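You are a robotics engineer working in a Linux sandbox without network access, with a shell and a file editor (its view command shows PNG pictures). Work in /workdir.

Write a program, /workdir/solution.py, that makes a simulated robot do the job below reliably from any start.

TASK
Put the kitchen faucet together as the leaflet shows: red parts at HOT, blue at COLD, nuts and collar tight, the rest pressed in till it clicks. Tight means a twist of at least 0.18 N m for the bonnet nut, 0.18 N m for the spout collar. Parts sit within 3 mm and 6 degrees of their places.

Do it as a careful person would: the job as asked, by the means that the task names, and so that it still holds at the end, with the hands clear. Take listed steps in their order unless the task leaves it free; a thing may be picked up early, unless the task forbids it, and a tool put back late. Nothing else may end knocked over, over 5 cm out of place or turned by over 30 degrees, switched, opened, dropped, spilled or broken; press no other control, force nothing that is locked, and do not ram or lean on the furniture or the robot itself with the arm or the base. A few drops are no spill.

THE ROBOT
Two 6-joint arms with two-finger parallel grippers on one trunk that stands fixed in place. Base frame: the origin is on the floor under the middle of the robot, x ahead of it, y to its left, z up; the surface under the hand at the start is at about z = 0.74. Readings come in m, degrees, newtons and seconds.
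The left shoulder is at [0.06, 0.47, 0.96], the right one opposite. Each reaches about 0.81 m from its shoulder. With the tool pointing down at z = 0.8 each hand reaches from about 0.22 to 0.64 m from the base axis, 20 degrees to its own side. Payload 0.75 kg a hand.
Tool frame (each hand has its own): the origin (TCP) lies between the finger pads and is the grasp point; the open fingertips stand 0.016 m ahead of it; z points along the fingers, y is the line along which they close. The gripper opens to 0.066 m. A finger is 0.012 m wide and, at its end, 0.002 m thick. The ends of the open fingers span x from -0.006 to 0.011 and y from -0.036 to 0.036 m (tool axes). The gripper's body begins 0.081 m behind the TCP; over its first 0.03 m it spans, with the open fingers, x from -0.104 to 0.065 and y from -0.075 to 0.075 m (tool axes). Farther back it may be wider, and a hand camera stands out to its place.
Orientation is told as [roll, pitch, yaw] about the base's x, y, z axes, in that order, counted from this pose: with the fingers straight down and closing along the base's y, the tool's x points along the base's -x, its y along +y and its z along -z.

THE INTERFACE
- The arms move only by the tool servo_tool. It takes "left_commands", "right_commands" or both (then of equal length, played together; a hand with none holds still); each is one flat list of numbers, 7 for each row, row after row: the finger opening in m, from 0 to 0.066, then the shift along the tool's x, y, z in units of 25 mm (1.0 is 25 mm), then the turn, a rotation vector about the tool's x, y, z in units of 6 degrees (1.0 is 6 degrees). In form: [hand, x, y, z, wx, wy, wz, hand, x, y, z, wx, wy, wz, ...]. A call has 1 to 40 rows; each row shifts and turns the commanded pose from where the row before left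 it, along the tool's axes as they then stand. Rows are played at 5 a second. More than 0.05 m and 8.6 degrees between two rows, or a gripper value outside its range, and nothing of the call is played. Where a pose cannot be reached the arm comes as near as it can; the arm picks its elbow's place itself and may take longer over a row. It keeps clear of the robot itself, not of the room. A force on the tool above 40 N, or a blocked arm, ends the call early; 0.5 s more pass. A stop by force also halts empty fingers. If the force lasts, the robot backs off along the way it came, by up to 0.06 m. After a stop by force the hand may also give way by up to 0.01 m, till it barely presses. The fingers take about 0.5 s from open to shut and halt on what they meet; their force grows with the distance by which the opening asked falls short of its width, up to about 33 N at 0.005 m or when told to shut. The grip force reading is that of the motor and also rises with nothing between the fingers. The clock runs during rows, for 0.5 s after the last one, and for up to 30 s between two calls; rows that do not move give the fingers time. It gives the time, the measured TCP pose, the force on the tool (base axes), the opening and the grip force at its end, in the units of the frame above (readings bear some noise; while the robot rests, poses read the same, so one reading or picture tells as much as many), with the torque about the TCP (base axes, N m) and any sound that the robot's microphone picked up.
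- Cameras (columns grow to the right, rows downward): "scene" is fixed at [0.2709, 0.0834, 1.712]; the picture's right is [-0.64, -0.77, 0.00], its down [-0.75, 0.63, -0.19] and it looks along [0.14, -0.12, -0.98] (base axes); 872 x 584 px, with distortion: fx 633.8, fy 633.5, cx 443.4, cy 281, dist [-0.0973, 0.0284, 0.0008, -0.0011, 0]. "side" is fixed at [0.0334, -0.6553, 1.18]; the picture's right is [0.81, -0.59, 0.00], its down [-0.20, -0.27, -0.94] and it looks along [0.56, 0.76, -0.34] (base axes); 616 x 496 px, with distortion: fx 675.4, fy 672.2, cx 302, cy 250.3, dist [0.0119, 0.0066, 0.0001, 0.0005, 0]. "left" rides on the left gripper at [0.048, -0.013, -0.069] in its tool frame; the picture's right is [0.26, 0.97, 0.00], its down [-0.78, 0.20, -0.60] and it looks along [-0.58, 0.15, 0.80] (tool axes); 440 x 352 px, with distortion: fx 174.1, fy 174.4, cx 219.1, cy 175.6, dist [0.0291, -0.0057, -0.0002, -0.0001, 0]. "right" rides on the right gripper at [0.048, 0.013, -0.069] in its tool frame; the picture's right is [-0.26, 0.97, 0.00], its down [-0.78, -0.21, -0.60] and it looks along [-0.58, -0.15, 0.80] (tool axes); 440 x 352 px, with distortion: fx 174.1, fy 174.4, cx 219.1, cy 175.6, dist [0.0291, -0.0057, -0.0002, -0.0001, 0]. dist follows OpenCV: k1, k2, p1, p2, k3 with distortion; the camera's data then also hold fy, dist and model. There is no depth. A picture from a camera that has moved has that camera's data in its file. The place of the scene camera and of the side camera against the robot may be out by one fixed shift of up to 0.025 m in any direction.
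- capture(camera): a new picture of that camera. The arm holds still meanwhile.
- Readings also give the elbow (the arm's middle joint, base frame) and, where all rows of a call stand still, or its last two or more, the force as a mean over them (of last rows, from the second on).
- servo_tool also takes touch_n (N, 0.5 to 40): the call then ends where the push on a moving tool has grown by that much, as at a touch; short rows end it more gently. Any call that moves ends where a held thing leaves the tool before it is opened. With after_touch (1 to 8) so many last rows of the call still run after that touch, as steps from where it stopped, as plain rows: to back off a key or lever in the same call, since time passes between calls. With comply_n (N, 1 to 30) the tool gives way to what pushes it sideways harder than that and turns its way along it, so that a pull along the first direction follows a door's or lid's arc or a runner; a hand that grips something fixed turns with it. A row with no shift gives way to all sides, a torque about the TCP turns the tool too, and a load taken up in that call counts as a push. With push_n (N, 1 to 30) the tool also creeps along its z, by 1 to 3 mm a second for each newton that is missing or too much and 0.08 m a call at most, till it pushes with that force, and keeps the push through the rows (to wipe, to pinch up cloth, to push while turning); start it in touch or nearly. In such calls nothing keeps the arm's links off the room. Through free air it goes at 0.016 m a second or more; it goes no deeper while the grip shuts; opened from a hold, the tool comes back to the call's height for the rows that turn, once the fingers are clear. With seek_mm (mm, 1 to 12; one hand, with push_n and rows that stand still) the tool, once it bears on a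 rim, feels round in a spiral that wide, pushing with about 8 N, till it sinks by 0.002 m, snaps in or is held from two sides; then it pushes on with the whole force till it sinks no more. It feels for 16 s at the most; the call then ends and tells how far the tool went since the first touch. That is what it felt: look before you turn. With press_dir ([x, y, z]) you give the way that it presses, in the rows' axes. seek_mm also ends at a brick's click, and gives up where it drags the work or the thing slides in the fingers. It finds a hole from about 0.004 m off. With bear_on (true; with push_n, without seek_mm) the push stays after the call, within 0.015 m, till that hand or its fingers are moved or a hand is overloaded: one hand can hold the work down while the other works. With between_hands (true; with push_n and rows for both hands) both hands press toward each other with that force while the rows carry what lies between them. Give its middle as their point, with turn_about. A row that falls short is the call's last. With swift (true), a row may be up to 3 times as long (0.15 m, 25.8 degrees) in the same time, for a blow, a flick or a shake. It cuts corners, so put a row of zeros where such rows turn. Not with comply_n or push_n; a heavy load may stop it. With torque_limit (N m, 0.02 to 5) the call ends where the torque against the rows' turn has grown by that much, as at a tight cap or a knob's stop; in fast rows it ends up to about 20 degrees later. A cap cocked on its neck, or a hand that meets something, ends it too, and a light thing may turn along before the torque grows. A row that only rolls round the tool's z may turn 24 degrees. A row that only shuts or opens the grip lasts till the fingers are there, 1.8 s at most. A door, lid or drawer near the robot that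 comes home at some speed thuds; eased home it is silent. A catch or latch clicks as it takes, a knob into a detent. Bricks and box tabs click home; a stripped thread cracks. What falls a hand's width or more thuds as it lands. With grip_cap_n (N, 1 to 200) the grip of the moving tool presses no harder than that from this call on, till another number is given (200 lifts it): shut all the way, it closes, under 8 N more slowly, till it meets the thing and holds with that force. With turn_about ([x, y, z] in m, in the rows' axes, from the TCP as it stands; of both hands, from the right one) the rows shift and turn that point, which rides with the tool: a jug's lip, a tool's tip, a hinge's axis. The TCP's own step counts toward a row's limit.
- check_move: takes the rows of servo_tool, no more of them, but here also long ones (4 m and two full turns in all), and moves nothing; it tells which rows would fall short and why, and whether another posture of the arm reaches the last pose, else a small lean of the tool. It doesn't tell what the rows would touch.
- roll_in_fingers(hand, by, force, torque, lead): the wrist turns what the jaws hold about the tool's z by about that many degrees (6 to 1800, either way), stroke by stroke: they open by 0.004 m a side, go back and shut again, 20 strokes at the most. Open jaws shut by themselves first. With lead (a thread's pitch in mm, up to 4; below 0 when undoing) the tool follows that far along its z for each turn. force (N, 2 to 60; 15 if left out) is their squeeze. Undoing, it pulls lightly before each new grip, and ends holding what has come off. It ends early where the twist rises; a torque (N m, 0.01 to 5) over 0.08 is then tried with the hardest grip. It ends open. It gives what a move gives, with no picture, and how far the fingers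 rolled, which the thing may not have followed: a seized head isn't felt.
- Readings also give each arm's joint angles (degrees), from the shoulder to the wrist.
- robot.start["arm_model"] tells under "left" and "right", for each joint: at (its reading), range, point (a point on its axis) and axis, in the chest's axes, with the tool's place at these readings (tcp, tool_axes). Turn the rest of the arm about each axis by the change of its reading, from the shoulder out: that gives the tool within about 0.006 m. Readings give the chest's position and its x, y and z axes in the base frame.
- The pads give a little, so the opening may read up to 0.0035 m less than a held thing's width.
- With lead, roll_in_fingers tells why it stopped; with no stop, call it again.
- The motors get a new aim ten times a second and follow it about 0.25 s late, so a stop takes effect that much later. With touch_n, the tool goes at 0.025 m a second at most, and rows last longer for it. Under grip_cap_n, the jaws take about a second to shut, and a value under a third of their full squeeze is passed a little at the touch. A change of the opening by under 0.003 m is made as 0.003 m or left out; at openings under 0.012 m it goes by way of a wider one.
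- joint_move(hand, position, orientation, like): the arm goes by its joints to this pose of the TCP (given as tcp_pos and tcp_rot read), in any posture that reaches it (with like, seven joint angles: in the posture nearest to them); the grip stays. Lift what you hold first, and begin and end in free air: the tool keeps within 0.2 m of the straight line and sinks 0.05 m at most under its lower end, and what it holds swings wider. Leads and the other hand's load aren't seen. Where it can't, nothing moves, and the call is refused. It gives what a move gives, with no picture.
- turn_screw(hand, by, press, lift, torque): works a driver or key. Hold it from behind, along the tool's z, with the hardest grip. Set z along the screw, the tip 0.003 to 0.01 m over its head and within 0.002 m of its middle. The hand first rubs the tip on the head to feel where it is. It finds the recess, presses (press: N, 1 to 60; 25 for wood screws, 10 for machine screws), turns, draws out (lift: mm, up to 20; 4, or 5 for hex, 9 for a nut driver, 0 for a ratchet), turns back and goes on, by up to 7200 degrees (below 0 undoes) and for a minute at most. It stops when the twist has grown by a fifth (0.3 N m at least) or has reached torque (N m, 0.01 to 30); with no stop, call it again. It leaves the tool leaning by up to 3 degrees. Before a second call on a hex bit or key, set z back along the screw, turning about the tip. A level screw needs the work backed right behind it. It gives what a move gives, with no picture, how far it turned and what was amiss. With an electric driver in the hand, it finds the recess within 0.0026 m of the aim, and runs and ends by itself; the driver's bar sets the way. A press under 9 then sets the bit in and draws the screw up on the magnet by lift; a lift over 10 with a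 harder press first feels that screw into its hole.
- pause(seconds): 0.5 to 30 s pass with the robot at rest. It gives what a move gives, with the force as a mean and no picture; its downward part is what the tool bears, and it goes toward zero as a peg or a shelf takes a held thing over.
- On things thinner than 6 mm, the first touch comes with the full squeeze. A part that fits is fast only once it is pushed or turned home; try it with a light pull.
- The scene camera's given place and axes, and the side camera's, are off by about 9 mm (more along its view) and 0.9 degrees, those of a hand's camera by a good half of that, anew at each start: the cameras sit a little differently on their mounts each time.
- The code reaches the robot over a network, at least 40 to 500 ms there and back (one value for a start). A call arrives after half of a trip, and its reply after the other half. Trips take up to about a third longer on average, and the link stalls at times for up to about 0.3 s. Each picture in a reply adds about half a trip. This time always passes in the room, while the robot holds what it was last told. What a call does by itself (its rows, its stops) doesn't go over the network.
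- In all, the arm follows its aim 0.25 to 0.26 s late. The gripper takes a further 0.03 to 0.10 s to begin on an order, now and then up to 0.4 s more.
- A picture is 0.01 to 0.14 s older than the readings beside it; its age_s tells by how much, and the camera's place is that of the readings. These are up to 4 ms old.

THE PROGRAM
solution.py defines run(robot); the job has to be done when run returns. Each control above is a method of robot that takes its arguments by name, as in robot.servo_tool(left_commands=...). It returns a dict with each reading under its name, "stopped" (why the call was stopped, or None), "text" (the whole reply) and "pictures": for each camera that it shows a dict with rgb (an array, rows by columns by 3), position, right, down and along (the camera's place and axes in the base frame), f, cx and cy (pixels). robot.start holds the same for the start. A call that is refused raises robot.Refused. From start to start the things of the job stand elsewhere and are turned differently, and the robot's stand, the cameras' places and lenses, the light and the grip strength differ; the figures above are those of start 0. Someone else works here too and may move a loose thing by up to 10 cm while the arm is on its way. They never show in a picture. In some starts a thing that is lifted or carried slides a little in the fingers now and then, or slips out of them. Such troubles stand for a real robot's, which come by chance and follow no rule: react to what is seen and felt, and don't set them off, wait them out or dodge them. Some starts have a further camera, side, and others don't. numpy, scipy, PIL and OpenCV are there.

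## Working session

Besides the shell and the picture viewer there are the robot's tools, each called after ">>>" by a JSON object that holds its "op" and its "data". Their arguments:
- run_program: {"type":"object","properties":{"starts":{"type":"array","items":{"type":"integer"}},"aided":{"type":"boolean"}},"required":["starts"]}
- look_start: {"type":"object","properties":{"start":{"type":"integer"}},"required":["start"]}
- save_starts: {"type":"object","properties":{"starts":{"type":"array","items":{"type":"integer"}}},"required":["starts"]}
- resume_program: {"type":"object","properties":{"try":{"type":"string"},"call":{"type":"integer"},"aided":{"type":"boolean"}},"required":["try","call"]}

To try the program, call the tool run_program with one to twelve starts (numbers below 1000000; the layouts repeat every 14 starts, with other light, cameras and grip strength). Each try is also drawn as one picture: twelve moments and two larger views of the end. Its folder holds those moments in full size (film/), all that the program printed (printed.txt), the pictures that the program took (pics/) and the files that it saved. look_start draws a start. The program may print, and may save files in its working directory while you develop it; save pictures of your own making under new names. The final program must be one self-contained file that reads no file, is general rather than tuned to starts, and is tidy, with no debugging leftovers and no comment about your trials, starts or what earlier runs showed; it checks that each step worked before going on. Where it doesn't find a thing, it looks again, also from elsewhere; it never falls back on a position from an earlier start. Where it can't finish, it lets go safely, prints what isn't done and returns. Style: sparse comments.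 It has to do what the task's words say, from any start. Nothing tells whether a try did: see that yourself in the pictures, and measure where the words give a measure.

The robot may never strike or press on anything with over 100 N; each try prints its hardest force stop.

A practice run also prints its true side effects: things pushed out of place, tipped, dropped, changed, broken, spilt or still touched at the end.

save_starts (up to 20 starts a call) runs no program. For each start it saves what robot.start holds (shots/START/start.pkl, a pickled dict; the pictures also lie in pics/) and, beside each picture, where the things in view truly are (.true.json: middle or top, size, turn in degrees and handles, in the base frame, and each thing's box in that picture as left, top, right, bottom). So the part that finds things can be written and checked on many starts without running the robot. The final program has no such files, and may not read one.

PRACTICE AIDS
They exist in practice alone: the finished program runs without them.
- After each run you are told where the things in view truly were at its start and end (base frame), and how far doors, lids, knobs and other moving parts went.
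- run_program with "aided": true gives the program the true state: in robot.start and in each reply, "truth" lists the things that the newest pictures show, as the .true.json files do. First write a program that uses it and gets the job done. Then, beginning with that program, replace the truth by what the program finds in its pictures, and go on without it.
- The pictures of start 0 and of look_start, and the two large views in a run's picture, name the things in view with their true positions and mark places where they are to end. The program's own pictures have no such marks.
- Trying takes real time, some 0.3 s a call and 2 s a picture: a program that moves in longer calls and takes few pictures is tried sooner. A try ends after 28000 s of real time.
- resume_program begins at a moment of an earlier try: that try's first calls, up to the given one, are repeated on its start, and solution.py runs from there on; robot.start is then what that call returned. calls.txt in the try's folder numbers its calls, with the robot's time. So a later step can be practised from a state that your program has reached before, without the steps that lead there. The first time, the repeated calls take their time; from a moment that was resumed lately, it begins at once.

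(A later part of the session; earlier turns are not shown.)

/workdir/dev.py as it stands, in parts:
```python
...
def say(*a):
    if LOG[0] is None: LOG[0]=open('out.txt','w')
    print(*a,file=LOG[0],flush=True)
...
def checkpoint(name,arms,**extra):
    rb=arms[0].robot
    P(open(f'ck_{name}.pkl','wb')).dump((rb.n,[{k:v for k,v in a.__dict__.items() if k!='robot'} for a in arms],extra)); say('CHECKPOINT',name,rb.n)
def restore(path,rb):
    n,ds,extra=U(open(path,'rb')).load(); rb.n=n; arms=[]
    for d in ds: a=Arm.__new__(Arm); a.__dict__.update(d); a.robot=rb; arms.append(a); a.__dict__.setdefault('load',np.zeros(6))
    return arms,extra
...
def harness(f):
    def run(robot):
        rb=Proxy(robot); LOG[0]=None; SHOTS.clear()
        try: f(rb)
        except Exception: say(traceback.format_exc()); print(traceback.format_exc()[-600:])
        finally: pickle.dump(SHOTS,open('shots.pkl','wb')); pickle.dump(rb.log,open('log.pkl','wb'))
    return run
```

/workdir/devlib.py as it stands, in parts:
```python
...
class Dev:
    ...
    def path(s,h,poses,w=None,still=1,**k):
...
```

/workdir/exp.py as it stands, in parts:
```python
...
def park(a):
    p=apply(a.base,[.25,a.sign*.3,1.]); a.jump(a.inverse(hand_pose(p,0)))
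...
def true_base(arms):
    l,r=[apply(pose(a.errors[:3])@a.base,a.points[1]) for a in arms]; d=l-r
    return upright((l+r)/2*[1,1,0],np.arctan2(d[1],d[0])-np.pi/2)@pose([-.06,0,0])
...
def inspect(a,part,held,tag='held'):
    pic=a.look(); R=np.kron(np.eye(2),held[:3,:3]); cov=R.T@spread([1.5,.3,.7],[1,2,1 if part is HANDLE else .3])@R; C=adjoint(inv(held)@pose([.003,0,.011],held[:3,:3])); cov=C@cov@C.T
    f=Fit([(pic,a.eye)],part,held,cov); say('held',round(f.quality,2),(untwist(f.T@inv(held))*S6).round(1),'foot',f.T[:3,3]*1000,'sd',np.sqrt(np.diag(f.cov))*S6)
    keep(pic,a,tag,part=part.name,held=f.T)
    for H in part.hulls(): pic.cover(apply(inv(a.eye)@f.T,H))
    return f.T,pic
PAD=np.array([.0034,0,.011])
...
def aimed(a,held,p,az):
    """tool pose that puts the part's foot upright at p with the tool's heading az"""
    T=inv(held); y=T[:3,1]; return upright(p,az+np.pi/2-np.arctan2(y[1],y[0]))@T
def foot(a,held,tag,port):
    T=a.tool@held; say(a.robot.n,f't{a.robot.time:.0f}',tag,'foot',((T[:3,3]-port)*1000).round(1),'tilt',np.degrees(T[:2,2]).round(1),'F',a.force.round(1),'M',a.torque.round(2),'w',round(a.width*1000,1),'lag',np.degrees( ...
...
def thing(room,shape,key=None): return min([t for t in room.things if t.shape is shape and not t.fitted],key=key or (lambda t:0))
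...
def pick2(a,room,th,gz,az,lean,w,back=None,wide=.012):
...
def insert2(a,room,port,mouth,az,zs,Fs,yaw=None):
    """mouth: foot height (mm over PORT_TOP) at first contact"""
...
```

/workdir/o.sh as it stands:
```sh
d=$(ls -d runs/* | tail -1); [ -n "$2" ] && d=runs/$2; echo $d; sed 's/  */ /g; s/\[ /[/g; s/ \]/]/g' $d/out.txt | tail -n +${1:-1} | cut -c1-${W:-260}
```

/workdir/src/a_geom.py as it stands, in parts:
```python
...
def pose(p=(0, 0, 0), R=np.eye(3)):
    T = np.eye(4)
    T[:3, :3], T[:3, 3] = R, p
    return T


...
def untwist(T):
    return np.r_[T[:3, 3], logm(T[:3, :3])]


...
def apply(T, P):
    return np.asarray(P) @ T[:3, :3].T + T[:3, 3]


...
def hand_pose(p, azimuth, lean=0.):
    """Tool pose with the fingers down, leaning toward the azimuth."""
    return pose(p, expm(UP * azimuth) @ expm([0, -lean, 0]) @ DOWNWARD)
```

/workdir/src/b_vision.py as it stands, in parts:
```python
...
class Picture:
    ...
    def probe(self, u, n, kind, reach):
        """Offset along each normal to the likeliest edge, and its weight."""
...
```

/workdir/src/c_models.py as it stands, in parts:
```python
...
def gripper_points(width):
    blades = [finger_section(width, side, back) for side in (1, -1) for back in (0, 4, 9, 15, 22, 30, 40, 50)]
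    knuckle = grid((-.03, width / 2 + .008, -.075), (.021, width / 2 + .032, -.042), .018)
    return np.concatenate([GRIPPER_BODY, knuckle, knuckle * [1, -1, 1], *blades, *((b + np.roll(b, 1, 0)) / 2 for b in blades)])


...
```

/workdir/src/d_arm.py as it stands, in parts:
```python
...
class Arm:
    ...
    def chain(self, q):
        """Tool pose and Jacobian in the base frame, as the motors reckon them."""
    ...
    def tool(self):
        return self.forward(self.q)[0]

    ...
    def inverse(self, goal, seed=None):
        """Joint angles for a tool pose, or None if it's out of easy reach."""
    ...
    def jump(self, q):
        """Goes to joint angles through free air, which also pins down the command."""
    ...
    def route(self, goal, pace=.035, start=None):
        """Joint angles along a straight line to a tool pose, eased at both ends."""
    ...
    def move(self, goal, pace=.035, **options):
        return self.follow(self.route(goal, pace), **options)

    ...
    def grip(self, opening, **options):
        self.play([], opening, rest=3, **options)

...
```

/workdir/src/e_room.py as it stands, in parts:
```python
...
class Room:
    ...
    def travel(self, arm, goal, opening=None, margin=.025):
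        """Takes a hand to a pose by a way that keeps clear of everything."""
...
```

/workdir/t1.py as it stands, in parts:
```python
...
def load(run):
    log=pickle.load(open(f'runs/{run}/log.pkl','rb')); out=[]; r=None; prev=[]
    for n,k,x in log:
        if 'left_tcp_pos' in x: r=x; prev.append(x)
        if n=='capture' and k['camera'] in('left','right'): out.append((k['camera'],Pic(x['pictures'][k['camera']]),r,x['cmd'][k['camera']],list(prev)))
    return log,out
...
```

```bash
cd /workdir; sh o.sh
```

```text
runs/015_start0
locate cross handle 0.69 [-0.22 0.51 0.01 0. -0.03 0.69]
 truth cross handle [2.9 94.6 868.] foot 17.0 yaw -92.0 tilt 0
 truth cross handle [-148.5 -128.1 756.] foot -95.0 yaw -56.0 tilt 0
279 t451 at l p [1.4 -0.4 3.1 -0.5 -0.2 0.1] F [9. -6.9 -0.5] M [-0. -0.03 0.05] w 40.1 0.1 lag [0.1 2.2 -0. -0. 0.1 -0.] 
280 t453 grip l p [0.9 -0.9 3.1 -0.5 -0.1 0.] F [11.1 -10.1 0.5] M [0.17 0.15 0.05] w 25.2 33.1 lag [0.1 2.1 0.1 -0.1 -0. 0.] 
CHECKPOINT hgrip 280
281 t454 F3 foot [-0.6 0.5 16.7] tilt [0.1 0.] F [-0.6 0.1 5.2] M [0.1 0.13 0.06] w 25.2 lag [0. 0. 0.1 0.1 -0.3 -0.2] 
282 t455 F6 foot [-0.6 0.3 16.6] tilt [0.1 -0.] F [-4.7 4.3 8.4] M [-0.03 -0.03 0.02] w 25.2 lag [-0.1 -0.3 -0.4 0.2 -0.2 -0.2] 
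283 t456 F9 foot [-0.5 0.3 16.5] tilt [0.1 -0.] F [4.3 -3.1 12.6] M [0.16 0.28 0.01] w 25.2 lag [-0.2 -0.6 -0.7 0.2 -0.3 -0.2] 
284 t458 F12 foot [-0.2 0.2 15.6] tilt [0.1 0.] F [1.7 -1.2 13.] M [-0.14 0.03 0.] w 25.2 lag [-0.2 -1. -0.8 0.2 -0.7 -0.2] 
285 t459 F15 foot [-0.1 -0.1 14.6] tilt [-0.2 -0.1] F [8.1 -6.1 17.6] M [-0.12 -0.01 -0.02] w 25.2 lag [-0.1 -1.4 -0.9 -0. -1. 0.] {'heard': 'snap'}
286 t460 F18 foot [-0.2 -0.1 14.6] tilt [-0.1 -0.1] F [4.6 -5.3 19.5] M [0.24 0.25 0.22] w 25.2 lag [0.2 -1.9 -1.3 0. -1. 0.2] 
287 t461 F21 foot [-0.2 -0.1 14.5] tilt [-0.1 -0.1] F [1.3 -1.3 21.1] M [0.02 0.03 -0.05] w 25.2 lag [0.2 -2.2 -1.6 0.1 -1.1 -0.3] 
288 t462 F24 foot [0. -0.2 14.3] tilt [-0.2 -0.] F [12.1 -10.9 28.9] M [0.2 0.33 -0.03] w 25.2 lag [0.2 -2.6 -1.9 0.1 -1.3 -0.3] 
289 t464 F27 foot [-0.1 -0.2 14.3] tilt [-0.1 -0.] F [2.3 -3.2 27.9] M [-0.1 -0.01 -0.05] w 25.2 lag [0.2 -3. -2.2 0.2 -1.4 -0.3] 
290 t465 F30 foot [-0. -0.1 14.2] tilt [-0.2 -0.1] F [0.4 -0.9 29.2] M [-0.29 0.09 -0.09] w 25.2 lag [0.3 -3.4 -2.4 0.1 -1.6 -0.2] 
291 t468 F0 foot [-0.3 0.1 14.8] tilt [-0.2 -0.1] F [-6.6 5.4 3.5] M [0.23 -0.23 -0.02] w 25.2 lag [0.2 0.4 0.3 -0.1 -0.1 -0.2] 
held 0.61 [0.2 -0.1 -0. -0.1 -0.7 -0.1] foot [6.34 -0.16 38.27] sd [0.53 0.44 0.4 0.86 0.85 0.52]
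 truth cross handle [2.9 94.6 866.] foot 14.0 yaw -90.0 tilt 2
 truth cross handle [-148.5 -128.1 756.] foot -95.0 yaw -56.0 tilt 0
293 t469 open l p [-1.1 102.2 884.8] F [-6.2 4.9 1.1] M [-0.11 -0.05 -0.09] w 40.1 0.1 lag [0.2 0.8 0.3 -0.1 0.1 -0.1] 
 truth cross handle [2.9 94.6 866.] foot 15.0 yaw -90.0 tilt 0
 truth cross handle [-148.5 -128.1 756.] foot -95.0 yaw -56.0 tilt 0
CHECKPOINT hpress 295
locate red button 0.79 [-1.72 10.19 -0.04 -0. -0. 0.]
locate red button 0.82 [-0.14 0.19 -0.07 0. -0. 0.]
300 t478 at l p [0.6 0.3 0.9 -0.2 -0.1 0.2] F [1.3 -0.7 2.8] M [-0.03 0.16 0.07] w 32.0 0.0 lag [0.1 0.9 0.2 -0.3 0.3 0.8] 
locate red button 0.79 [-0.02 -0.21 -0.05 -0.01 0.01 0.]
302 t480 grip l p [0.4 0.1 1.2 0.1 -0. 0.4] F [1.7 -2.1 5.] M [0.16 0.15 0.1] w 17.3 32.8 lag [-0. 0.9 0.3 0.1 -0. 0.2] 
303 t483 lift l p [10.9 248.8 807.2] F [0.6 -1.4 -5.9] M [-0.01 -0.11 0.02] w 17.3 33.0 lag [-0.1 2.3 1.4 0.1 -0.4 -0.1] 
held 0.6 [-0.1 -0.1 0.1 0. -0. -0.] foot [4.75 -0.05 22.32] sd [0.4 0.44 0.56 1.7 1.32 0.34]
CHECKPOINT button 304
held 0.63 [0.2 0. -0.1 -0. -0.1 0.] foot [4.9 -0.02 22.24] sd [0.4 0.4 0.55 1.68 1.32 0.34]
True [-0.29 -0.18 -0.17 -0.02 0.01 -0.03]
True
309 t490 hover foot [0.2 0.4 46.1] tilt [-0.1 -0.4] F [1.3 -0.6 3.5] M [0.06 0.11 -0.06] w 17.3 lag [-0.6 1.1 0.2 -0. 0.1 0.] 
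held 0.61 [-0.1 0.1 -0. -0. 0.2 0.] foot [4.91 0.06 22.19] sd [0.4 0.41 0.54 1.69 1.32 0.34]
True [0.24 -0.87 -0.02 -0.06 -0.03 0.01]
310 t490 hover foot [0.2 0.3 46.2] tilt [0. -0.5] F [1.3 -0.6 3.5] M [0.06 0.11 -0.06] w 17.3 lag [-0.6 1.1 0.2 -0. 0.1 0.] 
311 t492 z39.959741049079156 foot [0.1 0.2 46.] tilt [-0.1 0.3] F [8.7 -7.6 6.2] M [0.21 0.15 0.09] w 17.3 lag [-0.2 1.8 0.1 -0.2 0.5 0.6] 
312 t493 F4 foot [-0.5 0.3 42.8] tilt [0. -0.2] F [0.6 -0.9 6.6] M [-0.02 0.14 0.06] w 17.3 lag [-0.4 0.5 0.4 -0.1 -0.7 0.3] {'heard': 'snap'}
313 t495 F8 foot [-0.4 0.2 42.6] tilt [0.1 0.1] F [4. -2.9 14.2] M [0.1 -0.04 -0.06] w 17.3 lag [-0.3 -0.2 -0.2 -0.1 -0.6 -0.2] 
314 t496 F12 foot [-0.4 0.1 42.6] tilt [0.1 0.1] F [4.2 -3.4 15.8] M [0.03 0.15 0.02] w 17.3 lag [-0.5 -0.7 -0.6 0.1 -0.8 0.1] 
315 t498 F16 foot [-0.4 0.1 42.5] tilt [0.1 0.1] F [5.5 -4.6 20.4] M [0.07 0.21 0.14] w 17.3 lag [-0.5 -1.2 -1. 0.2 -1. 0.2] 
316 t499 F20 foot [-0.3 0. 42.4] tilt [0.1 0.1] F [6.9 -5.5 25.1] M [0.13 0.26 0.02] w 17.3 lag [-0.5 -1.7 -1.4 0.2 -1.1 -0.1] 
317 t500 F25 foot [-0.6 0. 42.2] tilt [0.1 0.] F [1.7 -1.5 26.6] M [-0.17 -0.03 -0.01] w 17.3 lag [-0.5 -2.4 -1.8 0.2 -1.4 -0.1] 
318 t502 F30 foot [-0.6 0.3 40.9] tilt [-0. -0.2] F [6.6 -5.2 30.2] M [-0.1 -0.02 0.07] w 17.3 lag [-0.4 -3. -2.1 -0.1 -1.8 0.] 
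319 t504 F0 foot [-0.8 0.7 41.4] tilt [-0. -0.2] F [-0.4 -0.3 6.] M [0.01 -0.02 -0.11] w 17.3 lag [-0.1 0.7 0.6 -0.2 -0.1 0.1] 
held 0.33 [-0.4 -0. -0. 0. -0. -0.] foot [4.46 0.05 22.16] sd [0.42 0.51 0.62 1.76 1.36 0.34]
321 t506 open l p [-1.1 102.6 896.] F [-2.6 2. 2.1] M [-0.1 -0.08 -0.09] w 31.6 0.1 lag [-0. 1. 0.6 -0.2 0.2 0.2] 
 truth cross handle [2.8 94.6 866.] foot 15.0 yaw -90.0 tilt 0
 truth cross handle [-148.6 -128.1 756.] foot -95.0 yaw -56.0 tilt 0
 truth red index button [2.8 94.6 885.] foot 42.0 yaw -72.0 tilt 0
CHECKPOINT button2 323
```

```bash
cd /workdir
cat >> exp.py <<'EOF'
def tr(rb,arms,*names):
    B=true_base(arms)
    for t in rb.truth:
        if t['name'] in names: say('   truth',t['name'],(apply(B,t['centre'])*1000).round(1),'foot',round((t['foot_top_z'][0]-PORT_TOP)*1000,1),'yaw',t['yaw'],'tilt',t['tilt'])
EOF
cat > t27.py <<'EOF'
from exp import *
class RB: pass
rb=RB(); arms,e=restore('/workdir/runs/015_start0/ck_button2.pkl',rb); L,R=arms; room=e['room']
for t in room.things: print(t.shape.name,t.p*1000,t.fitted)
for a in arms:
  for lean in (20,25,30,35,40,45):
    s=''
    for az in range(-40,131,10):
        g=hand_pose(UP*(PORT_TOP+.005),-a.sign*az*DEG,lean*DEG)@pose(-PAD); q=a.inverse(g)
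        s+='   . ' if q is None else f"{room.gap(apply(g,gripper_points(.055)),[t for t in room.things if t.shape is BUSHING])*1000:4.0f} "
    print(a.side,lean,s)
th=thing(room,COLLAR)
for az in range(-40,131,10):
    g=hand_pose(th.p+UP*.016,az*DEG,35*DEG)@pose(-PAD); print(az,R.inverse(g) is not None,room.gap(apply(g,GRIPPER_BODY),[th]))
EOF
python t27.py
```

```text
blue button [ 57.81 259.59 753.  ] False
blue cartridge [-26.88 215.91 744.  ] False
bonnet nut [  0.  101.6 825. ] True
bonnet nut [-160.54   46.99  740.  ] False
cartridge board [-11.74 224.68 740.  ] False
cross handle [-148.29 -128.23  740.  ] False
cross handle [ -1.38 102.62 845.96] True
spout [  62.72 -224.53  742.  ] False
red button [ -1.97 103.39 873.26] True
red cartridge [  0.  101.6 810. ] True
spout board [ -13.01 -239.36  740.  ] False
spout bushing [ -0.81   1.35 814.03] True
spout collar [-219.8  -33.1  740. ] False
left 20    .    .    .    .    .   12   12   12   12   12   12    6    9    .    .    .    .    . 
left 25    .    .    .    .   12   12   11    8    9   12    7    1    1    2    .    .    .    . 
left 30    .    .    .   12   12   12    9    5    5   10   -1   -2   -2   -1   -1    .    .    . 
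left 35    .    .    .   12   12   12    8    1    1    6   -1   -4   -6   -6   -5    .    .    . 
left 40    .    .    .   12   12   12    9   -0   -3    3   -1   -4   -8   -9   -5    .    .    . 
left 45    .    .    .   12   12   12    8   -0   -2    0   -3   -5   -7   -7   -5   -4    .    . 
right 20    .    .    .    .    .    .   12   12   12   12   12   12    .    .    .    .    .    . 
right 25    .    .    .    .    .   12   12   12   12   12   12   12   12    .    .    .    .    . 
right 30    .    .    .    .   12   12   12   12   12   12   12   12   12   12    .    .    .    . 
right 35    .    .    .    .   12   12   12   12   12   12   12   12   12   12   12    .    .    . 
right 40    .    .    .   12   12   12   12   12   12   12   12   12   12   12   12    .    .    . 
right 45    .    .    .   12   12   12   12   12   12   12   12   12   12   12   12    .    .    . 
-40 True 0.03989221431752099
-30 True 0.03989221431752099
-20 True 0.03989221431752099
-10 True 0.03989221431752099
0 True 0.03989221431752099
10 True 0.03989221431752099
20 True 0.03989221431752099
30 False 0.03989221431752099
40 False 0.03989221431752099
50 False 0.03989221431752099
60 False 0.03989221431752099
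70 False 0.03989221431752099
80 True 0.034609465980123794
90 True 0.020209704948195635
100 True 0.012921491327222671
110 True 0.012892214317520991
120 True 0.012892214317520991
130 True 0.012892214317520991
```

```bash
cd /workdir; cat > solution.py <<'EOF'
import sys; sys.path.insert(0,'/workdir')
from exp import *
def main(rb):
    arms,e=restore('/workdir/runs/015_start0/ck_button2.pkl',rb); L,R=arms; room=e['room']
    for t in room.things:
        if t.fitted and t.shape in (HANDLE,RED_BUTTON,BUSHING): t.T[:3,3]={HANDLE:HOT+UP*(PORT_TOP+.0147),RED_BUTTON:HOT+UP*(PORT_TOP+.0423),BUSHING:UP*(PORT_TOP-.0203)}[t.shape]
    room.travel(L,hand_pose([-.2,.2,1.],0)); park(L); a=R
    th=thing(room,COLLAR); pick2(a,room,th,.016,5*DEG,35*DEG,.056,back=.04)
    checkpoint('collar',arms,room=room)
    insert2(a,room,MIDDLE,9,70*DEG,(6,2,-2,-6,-10,-14),(3,6))
    tr(rb,arms,'spout collar'); checkpoint('collar2',arms,room=room)
    port=UP*PORT_TOP; held=a.held; tip=held[:3,3]; z=(a.tool@held)[2,3]-PORT_TOP
    yaw=lambda:np.degrees(np.arctan2(*a.tool[:2,1]*[-1,1]))
    stop=False
    for k in range(25):
        if k:
            a.grip(.056); a.move(aimed(a,held,port+UP*z,75*DEG)); a.grip(0)
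            if k%3==0: h2,pic=inspect(a,COLLAR,held); tr(rb,arms,'spout collar')
            foot(a,held,'regrip',port)
        ok=a.move(aimed(a,held,port+UP*z,5*DEG),load=-UP*3,tip=tip,torque_limit=.25); foot(a,held,f'k{k} {yaw():.1f}',port)
        if not ok: break
        z-=.3*MM
    inspect(a,COLLAR,held); tr(rb,arms,'spout collar')
    checkpoint('ctight',arms,room=room,z=z)
run=harness(main)
EOF
echo
```

```text
(no output)
```

>>> {"op": "resume_program", "data": {"try": "015_start0", "call": 323, "aided": true}}

```text
start 0: the program ran to its end; ended at 794 s after 104 calls; force stops 3, the hardest at 66 N; side effects: none; picture: runs/016_start0/film.png
truly, at the start (base frame, m): red valve cartridge middle [0.429, 0.197, 0.772], turned -62.0 degrees; blue valve cartridge middle [0.478, 0.223, 0.772], turned -62.0 degrees; spout bushing middle [0.423, -0.247, 0.778], turned -91.0 degrees; bonnet nut middle [0.29, 0.197, 0.749], turned -89.0 degrees; bonnet nut middle [0.347, 0.052, 0.749], turned -88.0 degrees; cross handle middle [0.415, 0.003, 0.756], turned -98.0 degrees; cross handle middle [0.362, -0.123, 0.756], turned -56.0 degrees; red index button middle [0.522, 0.247, 0.76], turned -62.0 degrees; blue index button middle [0.562, 0.268, 0.76], turned -62.0 degrees; spout collar middle [0.289, -0.029, 0.752], turned -75.0 degrees; gooseneck spout middle [0.518, -0.215, 0.852], turned -91.0 degrees; cartridge board middle [0.493, 0.232, 0.749], turned -62.0 degrees; spout board middle [0.499, -0.232, 0.762], turned -91.0 degrees
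truly, at the end (base frame, m): red valve cartridge middle [0.51, 0.102, 0.838], turned -63.0 degrees; blue valve cartridge middle [0.477, 0.224, 0.772], turned -62.0 degrees; spout bushing middle [0.51, 0.001, 0.829], turned -23.0 degrees; bonnet nut middle [0.51, 0.102, 0.834], turned -37.0 degrees; bonnet nut middle [0.347, 0.052, 0.749], turned -88.0 degrees; cross handle middle [0.51, 0.102, 0.866], turned -90.0 degrees; cross handle middle [0.362, -0.123, 0.756], turned -56.0 degrees; red index button middle [0.51, 0.102, 0.885], turned -72.0 degrees; blue index button middle [0.561, 0.269, 0.76], turned -62.0 degrees; spout collar middle [0.289, -0.029, 0.752], turned -75.0 degrees; gooseneck spout middle [0.516, -0.215, 0.852], turned -91.0 degrees; spout board middle [0.497, -0.234, 0.762], turned -90.0 degrees; cartridge board middle [0.492, 0.233, 0.749], turned -62.0 degrees; faucet leaflet middle [0.769, 0.073, 0.873], turned -80.0 degrees
```

```bash
cd /workdir; sh o.sh
```

```text
runs/016_start0
locate spout collar 0.74 [-1.05 5.28 -0.03 -0. 0.07 -0.]
locate spout collar 0.75 [0.14 0.01 -0.03 0.01 0.07 0.]
334 t521 at r p [18.2 8. -36.9 0.2 -0.2 0.7] F [-0. -6.7 5.6] M [-0.09 0.22 0.12] w 56.1 0.1 lag [0.1 1. 0.6 -0.1 -0. 0.1] {'right hand out of reach, approached as far as the arm can': "row 1 (row 1: the arm would meet the robot's body; short by 0.046 m and 2.
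locate spout collar 0.75 [0.23 0.05 -0. 0.01 0.08 -0.]
336 t523 grip r p [18.1 7.9 -36.7 0.3 -0.2 0.8] F [-0.7 -8.2 4.5] M [0.1 0.3 0.22] w 0.0 18.4 lag [0.2 1.1 0.5 0. 0.2 0.1] 
337 t525 lift r p [-245. -35.4 833.1] F [-0.1 0.8 -4.5] M [0.2 -0. 0.02] w 0.0 18.4 lag [0.2 2.4 1. -0.3 -0.7 1.] 
held 0.13 [-0.1 0. 0. -0.1 0.1 -0.] foot [18.04 0.23 65.04] sd [0.9 0.65 0.46 0.66 1.19 0.47]
CHECKPOINT collar 338
held 0.29 [-0.5 -0. 0.1 -0.1 1.3 0.] foot [19. 0.34 64.77] sd [0.81 0.42 0.42 0.49 0.95 0.39]
True [0.53 -0.78 -0.1 -0.04 -0.03 0.01]
True
342 t536 hover foot [-0. -0.5 11.4] tilt [-0.1 0.3] F [10.6 9.8 -1.2] M [-0.05 0.17 0.03] w 0.0 lag [0.8 2.8 -0. -0.8 -0.1 0.9] 
held 0.27 [-0.6 -0. -0. -0.2 -0.3 0.] foot [18.07 0.53 64.83] sd [0.84 0.43 0.41 0.49 0.89 0.4]
True [0.49 -0.36 -0.05 -0.02 -0.04 0.03]
343 t536 hover foot [-0.1 0.5 12.] tilt [-0.1 -0.] F [10.6 9.8 -1.2] M [-0.05 0.17 0.03] w 0.0 lag [0.8 2.8 -0. -0.8 -0.1 0.9] 
344 t538 z6 foot [-0.9 -0.6 3.8] tilt [-0. 0.] F [1.4 3.1 3.6] M [-0.1 0.12 -0.02] w 0.0 lag [0.6 0.8 0.7 -0.4 -0.6 0.5] 
345 t539 z2 foot [-1.8 0.3 -0.6] tilt [0.2 0.1] F [-6.4 -4.7 1.] M [-0.07 0.12 -0.05] w 0.0 lag [0.6 1.1 1. -0.1 -0.1 0.2] 
346 t540 z-2 foot [-0.2 0.1 -2.7] tilt [-0.1 0.] F [2. 1.3 3.4] M [-0.1 0.06 0.07] w 0.0 lag [0.6 0.9 0.3 -0.2 -0.3 -0.1] 
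347 t541 z-6 foot [-0.9 -0.2 -8.3] tilt [0.1 0.1] F [-2.6 -2.4 2.2] M [-0.03 0.04 -0.01] w 0.0 lag [0.6 1. 0.4 -0.3 -0.3 0.5] 
348 t542 z-10 foot [0.2 0.3 -9.8] tilt [-0. -0.1] F [1.1 1.8 3.8] M [-0.14 0.06 -0.01] w 0.0 lag [0.6 0.9 0.1 -0.5 -0.2 0.7] 
349 t543 z-14 foot [0.3 0.1 -14.1] tilt [-0.1 -0.] F [1.4 1.8 2.9] M [-0.13 0.14 0.] w 0.0 lag [0.6 0.9 0.2 -0.5 -0.3 0.7] 
350 t544 F3 foot [-2.3 -5.9 -25.7] tilt [0. 1.9] F [-0.4 0.1 2.2] M [0.1 -0.06 -0.01] w 0.0 lag [0.6 1.2 -0.1 -0.3 -0.1 -0.] 
351 t546 F6 foot [-4.4 -11. -45.3] tilt [0.5 2.9] F [1.9 1.7 3.2] M [-0.03 0.17 -0.08] w 0.0 lag [0.6 1. 0.2 -0.4 -0.4 0.8] 
held 0.19 [0.4 -0. 0.1 -0.1 0.8 0.] foot [19.35 0.68 64.63] sd [0.88 0.48 0.43 0.53 1.12 0.43]
 truth spout collar [-219.9 -32.7 752.] foot -95.0 yaw -75.0 tilt 0
CHECKPOINT collar2 352
353 t551 k0 4.2 foot [-10.8 -3.2 -62.7] tilt [2.8 0.2] F [-2. -3.9 1.8] M [-0.15 0.03 0.] w 0.0 lag [0.1 1.3 0.4 0.2 -0.1 -0.1] 
356 t559 regrip foot [1.4 -3. -49.2] tilt [0.1 0.3] F [7. 5.8 -3.4] M [0.09 -0.04 -0.13] w 0.0 lag [0.4 2.6 0.3 -0.6 -0.2 0.6] 
357 t565 k1 3.0 foot [-0.1 -12.3 -57.8] tilt [2.4 0.2] F [1.5 -0.1 5.6] M [-0.21 0.12 -0.09] w 0.0 lag [-0.9 1. 0.2 -0.2 0.2 -0.] 
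360 t573 regrip foot [-0.9 -2.6 -50.3] tilt [-0.3 0.4] F [11.3 9.7 -2.8] M [-0.08 0.11 -0.02] w 0.0 lag [0.6 2.4 1. -0.3 -0.7 -0.5] 
361 t579 k2 4.6 foot [-10.9 -3.4 -61.9] tilt [2.3 0.2] F [2.8 3.9 1.7] M [-0.1 0.09 0.04] w 0.0 lag [0.3 0.8 1.6 -0.6 -1. 0.2] 
held 0.19 [1.1 -0. 0. -0.1 0.1 0.] foot [19.24 0.64 64.84] sd [0.89 0.52 0.42 0.55 1.15 0.43]
 truth spout collar [-219.9 -32.7 752.] foot -95.0 yaw -75.0 tilt 0
365 t587 regrip foot [-0.7 -4.1 -50.] tilt [-0.1 0.6] F [6.9 6.2 -3.4] M [0.08 -0.01 -0.14] w 0.0 lag [0.5 2.3 0.9 -0.7 -0.3 -0.1] 
366 t593 k3 4.5 foot [-9.7 -3.9 -60.7] tilt [2.2 0.2] F [-2.6 -5.2 1.7] M [-0.04 -0.09 0.17] w 0.0 lag [0.3 0.8 1.5 -0.6 -0.8 0.] 
369 t602 regrip foot [1.3 -4.1 -49.] tilt [-0.3 0.3] F [7. 5.8 -2.7] M [-0.01 0.11 0.09] w 0.0 lag [0.4 2.3 0.9 -0.4 -0.4 -0.6] 
370 t607 k4 4.2 foot [-9.1 -3.4 -59.3] tilt [2.4 -0.2] F [0.8 -1.4 2.] M [0.04 0.02 0.14] w 0.0 lag [0.2 0.8 1.3 -0.3 -0.8 -0.1] 
373 t615 regrip foot [-0.4 -3. -48.8] tilt [0.1 0.2] F [5.7 5.3 -2.9] M [-0. -0.08 -0.11] w 0.0 lag [0.5 2.3 1. -0.3 -0.3 -0.3] 
374 t621 k5 4.2 foot [-8.5 -3.6 -59.9] tilt [2.3 -0.2] F [-1.8 -3.1 2.6] M [0.03 0.01 0.12] w 0.0 lag [0.2 0.9 1.3 -0.4 -0.8 -0.1] 
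held 0.32 [-0.4 0. -0.1 -0.1 -0.5 -0.] foot [17.1 0.66 64.93] sd [0.82 0.4 0.41 0.49 0.85 0.4]
 truth spout collar [-219.9 -32.7 752.] foot -95.0 yaw -75.0 tilt 0
378 t629 regrip foot [2.2 -3.4 -48.9] tilt [-0.2 0.3] F [6.7 6. -2.7] M [-0.01 -0.03 -0.05] w 0.0 lag [0.6 2.4 0.7 -0.9 -0.5 0.1] 
379 t637 k6 4.1 foot [-10.6 -2. -59.6] tilt [2.3 -0.1] F [1. 0.6 2.7] M [-0.14 0.07 -0.01] w 0.0 lag [0.6 0.9 1.1 -0.5 -0.5 0.1] 
382 t645 regrip foot [-0.9 -1.2 -48.4] tilt [-0.1 -0.] F [6.5 5.9 -3.5] M [0.12 -0.01 -0.11] w 0.0 lag [0.8 2.3 1.1 -0.3 -0.6 -0.4] 
383 t650 k7 3.9 foot [-7.3 -3.4 -59.] tilt [2.1 -0.5] F [1.2 1.5 2.6] M [-0.1 0.06 -0.01] w 0.0 lag [0.2 0.7 1.4 -0.5 -1. 0.1] 
386 t659 regrip foot [2. -3.2 -49.2] tilt [-0.1 0.3] F [7. 6.3 -3.1] M [0.08 -0.06 -0.08] w 0.0 lag [0.6 2.4 0.8 -0.8 -0.5 0.] 
387 t665 k8 3.7 foot [-8. -3. -60.2] tilt [2.1 -0.3] F [3.7 2.3 2.] M [0.02 0.04 0.08] w 0.0 lag [0.4 1. 1.1 -0.7 -0.6 0.3] 
held 0.31 [-0.7 0. 0. 0.2 -0.1 0.] foot [17.25 0.28 64.89] sd [0.81 0.46 0.41 0.49 0.82 0.42]
 truth spout collar [-219.9 -32.7 752.] foot -95.0 yaw -75.0 tilt 0
391 t674 regrip foot [1.8 -2.1 -49.2] tilt [-0.4 0.1] F [11.1 8.9 -3.3] M [-0.04 0.09 0.1] w 0.0 lag [0.6 2.5 0.9 -0.5 -0.7 -0.7] 
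392 t680 k9 2.7 foot [0.6 -11.8 -57.9] tilt [1.6 -0.2] F [-0.9 -4.6 6.1] M [0.05 -0.06 0.11] w 0.0 lag [-0.5 0.7 1.5 -1.3 -0.7 0.6] 
395 t688 regrip foot [1.6 -4. -51.5] tilt [-0.2 0.6] F [10.4 7.7 -2.9] M [-0.02 0.07 0.05] w 0.0 lag [0.5 2.8 0.5 -0.7 0. -1.2] 
396 t693 k10 4.5 foot [-10.3 -2.6 -62.9] tilt [2.1 -0.2] F [2.3 3.8 2.8] M [-0.13 0.11 0.01] w 0.0 lag [0.5 0.8 2.1 -0.8 -1.4 -0.3] 
399 t702 regrip foot [-0.2 -2.2 -50.8] tilt [-0.2 0.3] F [9. 7.7 -3.] M [-0.09 0.1 0.03] w 0.0 lag [0.7 2.7 0.8 -0.3 -0.1 -1.5] 
400 t708 k11 4.3 foot [-9.9 -3.2 -63.4] tilt [2. -0.4] F [3.1 4.3 2.1] M [-0.11 0.08 0.01] w 0.0 lag [0.5 0.6 2.6 -1. -1.8 0.1] 
held 0.29 [-0.5 -0. -0. 0.6 -0.8 0.] foot [16.63 -0.2 65.03] sd [0.91 0.4 0.41 0.48 1.11 0.39]
 truth spout collar [-219.9 -32.7 752.] foot -95.0 yaw -75.0 tilt 0
404 t716 regrip foot [1.6 -2.4 -49.9] tilt [-0.2 0.1] F [7.9 7.1 -2.7] M [0.05 -0.03 -0.13] w 0.0 lag [0.6 2.6 0.8 -0.3 -0.2 -1.4] 
405 t722 k12 4.1 foot [-8.9 -3. -62.] tilt [2. -0.8] F [2.6 3. 2.5] M [-0.12 0.08 -0.03] w 0.0 lag [0.3 0.5 2.6 -0.7 -1.8 0.] 
408 t730 regrip foot [2.3 -3. -49.7] tilt [-0.2 0.1] F [10.3 8.9 -2.3] M [-0.05 0.11 -0.05] w 0.0 lag [0.5 2.7 0.7 -0.4 -0. -1.2] 
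409 t737 k13 4.3 foot [-11.3 -0.9 -60.5] tilt [1.8 -0.7] F [1.9 2.6 4.3] M [-0.13 0.05 -0.04] w 0.0 lag [0.8 0.4 2.6 -1.1 -1.5 0.3] 
412 t746 regrip foot [1.5 -1.9 -48.5] tilt [-0.2 -0.2] F [9.3 8. -2.3] M [-0.12 0.13 -0.02] w 0.0 lag [0.6 2.5 0.9 -0. -0.1 -1.5] 
413 t753 k14 4.2 foot [-8.9 -4. -63.4] tilt [2. -0.6] F [-1.1 -4.4 1.4] M [0.01 -0.08 0.09] w 0.0 lag [0.4 0.6 2.7 -1. -1.7 -0.] 
held 0.22 [0. -0. -0. -0.3 -0.1 -0.] foot [18.01 0.87 64.82] sd [0.91 0.49 0.44 0.56 1.18 0.42]
 truth spout collar [-219.9 -32.7 752.] foot -95.0 yaw -75.0 tilt 0
417 t762 regrip foot [3.1 -3.2 -49.2] tilt [0. 0.] F [6.1 5.2 -2.7] M [0.04 -0.08 -0.08] w 0.0 lag [0.5 2.8 0.3 -0.5 0.4 -1.] 
418 t767 k15 4.1 foot [-10.8 -3.5 -64.8] tilt [2.4 -0.5] F [-4.4 -8.1 1.7] M [0.06 0.06 0.12] w 0.0 lag [0.5 0.8 2.3 -0.5 -1.2 -0.3] 
421 t776 regrip foot [3.9 -3. -48.6] tilt [-0.3 0.1] F [6.8 5.8 -2.4] M [0.02 0.02 -0.07] w 0.0 lag [0.6 2.7 0.3 -0.8 0.1 -0.7] 
422 t782 k16 2.4 foot [8.8 -14.3 -51.4] tilt [0.8 -0.9] F [2.6 -1.9 9.] M [-0.2 0.1 -0.09] w 0.0 lag [-1.1 0.3 1.3 -1.6 -0.6 -0.1] 
425 t790 regrip foot [-0.2 0.9 -51.9] tilt [0.3 0.7] F [7.3 7.3 -0.9] M [0.13 -0.01 -0.22] w 20.1 lag [1.1 3.5 -1. -1.8 1.2 0.5] 
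426 t794 k17 50.9 foot [-13.3 -10.6 -54.1] tilt [10.5 9.8] F [6.3 7.2 3.3] M [-0.12 0.07 -0.08] w 0.0 lag [0.8 2.3 0.6 -0.7 0.1 -0.7] {'stopped': 'stopped in row 10 (right hand): the held thing left the tool; the commanded pose is now the measured one'}
held 0.17 [0.4 0. 0.2 0.2 1.2 0.] foot [19.79 0.36 64.6] sd [0.88 0.56 0.44 0.58 1.22 0.45]
 truth spout collar [-219.9 -32.7 752.] foot -95.0 yaw -75.0 tilt 0
CHECKPOINT ctight 427
```

```bash
cd /workdir
python - <<'EOF'
import pickle
L=pickle.load(open('runs/016_start0/log.pkl','rb'))
for n,name,k,r in L:
    if n in (329,330,331,332,333,334): print(n,name,r.get('text')[:900],'\n')
EOF
grep -l check_move runs/*/solution.py; grep -h "check_move" -r runs/*/calls.txt | head -3
```

```text
329 capture taken 

330 servo_tool time: 518.0
left_tcp_pos: [0.2532, 0.3156, 1.0058]
left_tcp_rot: [-0.2, -3.5, -3.6]
left_force: [2.9, -3.2, 2.4]
left_wrist_torque: [0.0, 0.07, 0.13]
left_width: 0.0316
left_gripper_force: 0.0
left_joint angles: [40.2, -22.1, 0.0, 122.7, -2.0, 76.6, 36.9]
left_elbow: [0.0159, 0.5069, 1.2599]
right_tcp_pos: [0.2702, -0.0296, 0.8089]
right_tcp_rot: [-4.1, -37.8, 11.3]
right_force: [-1.1, -7.8, 5.0]
right_wrist_torque: [-0.07, 0.28, 0.16]
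right_width: 0.0561
right_gripper_force: 0.1
right_joint angles: [78.5, 34.9, 0.0, 98.2, -52.2, 48.4, 105.1]
right_elbow: [0.104, -0.2541, 1.1721]
right hand out of reach, approached as far as the arm can: row 1 (row 1: the arm would meet the robot's body; short by 0.006 m and 0.0 degrees)
right joints allow a turn about the tool's z of: [40.0, -30.0]
chest position: [-0.0001, -0.0, 0.96]
chest axes: [[1.0, 0.0, 0.0], [0.0, 1.0, 0.0], [0.0, 0.0, 1.0]]
stop 

331 servo_tool time: 518.8
left_tcp_pos: [0.2532, 0.3157, 1.0057]
left_tcp_rot: [-0.2, -3.5, -3.6]
left_force: [2.3, -3.5, 1.7]
left_wrist_torque: [0.02, 0.1, 0.12]
left_width: 0.0316
left_gripper_force: 0.0
left_joint angles: [40.2, -22.1, 0.0, 122.7, -2.0, 76.6, 36.9]
left_elbow: [0.0159, 0.5069, 1.2599]
right_tcp_pos: [0.2704, -0.0296, 0.8091]
right_tcp_rot: [-4.1, -37.8, 11.3]
right_force: [-0.5, -7.4, 5.0]
right_wrist_torque: [-0.06, 0.23, 0.12]
right_width: 0.0561
right_gripper_force: 0.1
right_joint angles: [78.5, 35.0, 0.0, 98.2, -52.2, 48.4, 105.1]
right_elbow: [0.104, -0.2541, 1.1721]
right hand out of reach, approached as far as the arm can: row 1 (row 1: the arm would meet the robot's body; short by 0.048 m and 2.0 degrees)
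right joints allow a turn about the tool's z of: [40.0, -30.0]
chest position: [-0.0001, -0.0, 0.96]
chest axes: [[1.0, 0.0, 0.0], [0.0, 1.0, 0.0], [0.0, 0.0, 1.0]]
stop 

332 servo_tool time: 519.6
left_tcp_pos: [0.2532, 0.3157, 1.0057]
left_tcp_rot: [-0.2, -3.5, -3.6]
left_force: [3.3, -4.3, 1.5]
left_wrist_torque: [0.01, 0.1, 0.09]
left_width: 0.0316
left_gripper_force: 0.0
left_joint angles: [40.2, -22.1, 0.0, 122.7, -2.0, 76.5, 36.9]
left_elbow: [0.0159, 0.5069, 1.2599]
right_tcp_pos: [0.2705, -0.0295, 0.8091]
right_tcp_rot: [-4.1, -37.8, 11.3]
right_force: [-0.7, -6.8, 5.3]
right_wrist_torque: [-0.07, 0.25, 0.09]
right_width: 0.0561
right_gripper_force: 0.1
right_joint angles: [78.5, 35.0, 0.0, 98.2, -52.2, 48.4, 105.1]
right_elbow: [0.104, -0.2541, 1.1721]
right hand out of reach, approached as far as the arm can: row 1 (row 1: the arm would meet the robot's body; short by 0.045 m and 2.0 degrees)
right joints allow a turn about the tool's z of: [40.0, -30.0]
chest position: [-0.0001, -0.0, 0.96]
chest axes: [[1.0, 0.0, 0.0], [0.0, 1.0, 0.0], [0.0, 0.0, 1.0]]
stop 

333 servo_tool time: 520.4
left_tcp_pos: [0.2531, 0.3158, 1.0057]
left_tcp_rot: [-0.2, -3.5, -3.6]
left_force: [3.6, -4.2, 0.5]
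left_wrist_torque: [0.04, 0.06, 0.09]
left_width: 0.0316
left_gripper_force: 0.0
left_joint angles: [40.2, -22.1, 0.0, 122.7, -2.0, 76.5, 36.9]
left_elbow: [0.0159, 0.5069, 1.2599]
right_tcp_pos: [0.2705, -0.0294, 0.8091]
right_tcp_rot: [-4.1, -37.8, 11.3]
right_force: [0.3, -6.5, 4.7]
right_wrist_torque: [-0.06, 0.22, 0.1]
right_width: 0.0561
right_gripper_force: 0.1
right_joint angles: [78.5, 35.0, 0.0, 98.2, -52.2, 48.4, 105.1]
right_elbow: [0.104, -0.2541, 1.1721]
right hand out of reach, approached as far as the arm can: row 1 (row 1: the arm would meet the robot's body; short by 0.049 m and 2.0 degrees)
right joints allow a turn about the tool's z of: [40.0, -30.0]
chest position: [-0.0001, -0.0, 0.96]
chest axes: [[1.0, 0.0, 0.0], [0.0, 1.0, 0.0], [0.0, 0.0, 1.0]]
stops 

334 servo_tool time: 521.2
left_tcp_pos: [0.2531, 0.3158, 1.0056]
left_tcp_rot: [-0.2, -3.5, -3.6]
left_force: [2.8, -3.8, 0.9]
left_wrist_torque: [-0.02, 0.1, 0.09]
left_width: 0.0316
left_gripper_force: 0.1
left_joint angles: [40.2, -22.1, 0.0, 122.7, -2.0, 76.5, 36.9]
left_elbow: [0.0159, 0.5069, 1.2599]
right_tcp_pos: [0.2705, -0.0292, 0.8091]
right_tcp_rot: [-4.1, -37.8, 11.3]
right_force: [0.0, -6.7, 5.6]
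right_wrist_torque: [-0.09, 0.22, 0.12]
right_width: 0.0561
right_gripper_force: 0.1
right_joint angles: [78.5, 35.0, 0.0, 98.2, -52.2, 48.4, 105.1]
right_elbow: [0.104, -0.2541, 1.1721]
right hand out of reach, approached as far as the arm can: row 1 (row 1: the arm would meet the robot's body; short by 0.046 m and 2.0 degrees)
right joints allow a turn about the tool's z of: [40.0, -30.0]
chest position: [-0.0001, -0.0, 0.96]
chest axes: [[1.0, 0.0, 0.0], [0.0, 1.0, 0.0], [0.0, 0.0, 1.0]]
stop 

runs/002_start0/solution.py
3 1.2 s check_move
```

```bash
cd /workdir; cat > solution.py <<'EOF'
import sys; sys.path.insert(0,'/workdir')
from exp import *
def main(rb):
    arms=[Arm(rb,s) for s in('left','right')]
    for a in arms[::-1]: park(a)
    rng=np.random.default_rng(0); D=[]
    for a in arms[::-1]:
        p=[.36,a.sign*.12,.95]; a.jump(a.inverse(hand_pose(p,0)))
        n=0
        while n<(500 if a.sign<0 else 250):
            p=[rng.uniform(.2,.38),a.sign*rng.uniform(-.14,.32),rng.choice([.765,.77,.78,.8,.85,.9,1.,1.05])]; az=rng.uniform(-180,180); lean=rng.choice([0,0,10,10,20,30,40,45])
            g=hand_pose(p,az*DEG,lean*DEG); q=a.inverse(g)
            if q is None: continue
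            n+=1
            path=a.route(g,pace=.2); path=[path[i] for i in sorted(set(np.linspace(0,len(path)-1,4).astype(int)))]
            rows=[]; T=a.chain(a.aim)[0]
            for x in path:
                T2=a.chain(x)[0]; s=untwist(inv(T)@T2); T=T2; rows+=[.056,*(s[:3]/.025),*(s[3:]/6/DEG)]
            try: r=rb.check_move(**{a.side+'_commands':[round(float(x),5) for x in rows]})
            except rb.Refused as e: r={'text':'REFUSED '+str(e)}
            D.append((a.side,p,az,lean,q,len(path),r['text']))
        park(a)
    pickle.dump(D,open('probe.pkl','wb'))
run=harness(main)
EOF
echo
```

```text
(no output)
```

>>> {"op": "run_program", "data": {"starts": [0], "aided": true}}

```text
start 0: the program ran to its end; ended at 95 s after 756 calls; force stops 0; side effects: none; picture: runs/017_start0/film.png
truly, at the start (base frame, m): red valve cartridge middle [0.429, 0.197, 0.772], turned -62.0 degrees; blue valve cartridge middle [0.478, 0.223, 0.772], turned -62.0 degrees; spout bushing middle [0.423, -0.247, 0.778], turned -91.0 degrees; bonnet nut middle [0.29, 0.197, 0.749], turned -89.0 degrees; bonnet nut middle [0.347, 0.052, 0.749], turned -88.0 degrees; cross handle middle [0.415, 0.003, 0.756], turned -98.0 degrees; cross handle middle [0.362, -0.123, 0.756], turned -56.0 degrees; red index button middle [0.522, 0.247, 0.76], turned -62.0 degrees; blue index button middle [0.562, 0.268, 0.76], turned -62.0 degrees; spout collar middle [0.289, -0.029, 0.752], turned -75.0 degrees; gooseneck spout middle [0.518, -0.215, 0.852], turned -91.0 degrees; cartridge board middle [0.493, 0.232, 0.749], turned -62.0 degrees; spout board middle [0.499, -0.232, 0.762], turned -91.0 degrees
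truly, at the end (base frame, m): red valve cartridge middle [0.429, 0.197, 0.772], turned -62.0 degrees; blue valve cartridge middle [0.478, 0.223, 0.772], turned -62.0 degrees; spout bushing middle [0.423, -0.247, 0.778], turned -91.0 degrees; bonnet nut middle [0.29, 0.197, 0.749], turned -89.0 degrees; bonnet nut middle [0.347, 0.052, 0.749], turned -88.0 degrees; cross handle middle [0.415, 0.003, 0.756], turned -98.0 degrees; cross handle middle [0.362, -0.123, 0.756], turned -56.0 degrees; red index button middle [0.522, 0.247, 0.76], turned -62.0 degrees; blue index button middle [0.562, 0.268, 0.76], turned -62.0 degrees; spout collar middle [0.289, -0.029, 0.752], turned -75.0 degrees; gooseneck spout middle [0.518, -0.215, 0.852], turned -91.0 degrees; spout board middle [0.499, -0.232, 0.762], turned -91.0 degrees; cartridge board middle [0.493, 0.232, 0.749], turned -62.0 degrees
```

```bash
cd /workdir; sh o.sh; python - <<'EOF'
import pickle,re,collections,glob
D=pickle.load(open(sorted(glob.glob('runs/*/probe.pkl'))[-1],'rb'))
C=collections.Counter(re.sub(r'[-\d.]+','#',d[-1])[:260] for d in D)
for k,v in C.most_common(14): print(v,repr(k))
EOF
```

```text
runs/017_start0
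659 'every row is in reach'
35 "right hand would fall short: row # (row #: the arm would meet the robot's body; short by # m and # degrees; no clear posture reaches the last pose from here; it does with the tool turned by [#, #, #] degrees about the base axes)"
27 "left hand would fall short: row # (row #: the arm would meet the robot's body; short by # m and # degrees; no clear posture reaches the last pose from here; it does with the tool turned by [#, #, #] degrees about the base axes)"
20 "right hand would fall short: row # (row #: the arm would meet the robot's body; short by # m and # degrees; no clear posture reaches the last pose from here)"
8 "left hand would fall short: row # (row #: the arm would meet the robot's body; short by # m and # degrees; no clear posture reaches the last pose from here)"
1 "right hand would fall short: row #, # (row #: the arm would meet the robot's body; short by # m and # degrees; no clear posture reaches the last pose from here)"sed: can't read runs/017_start0/out.txt: No such file or directory
```

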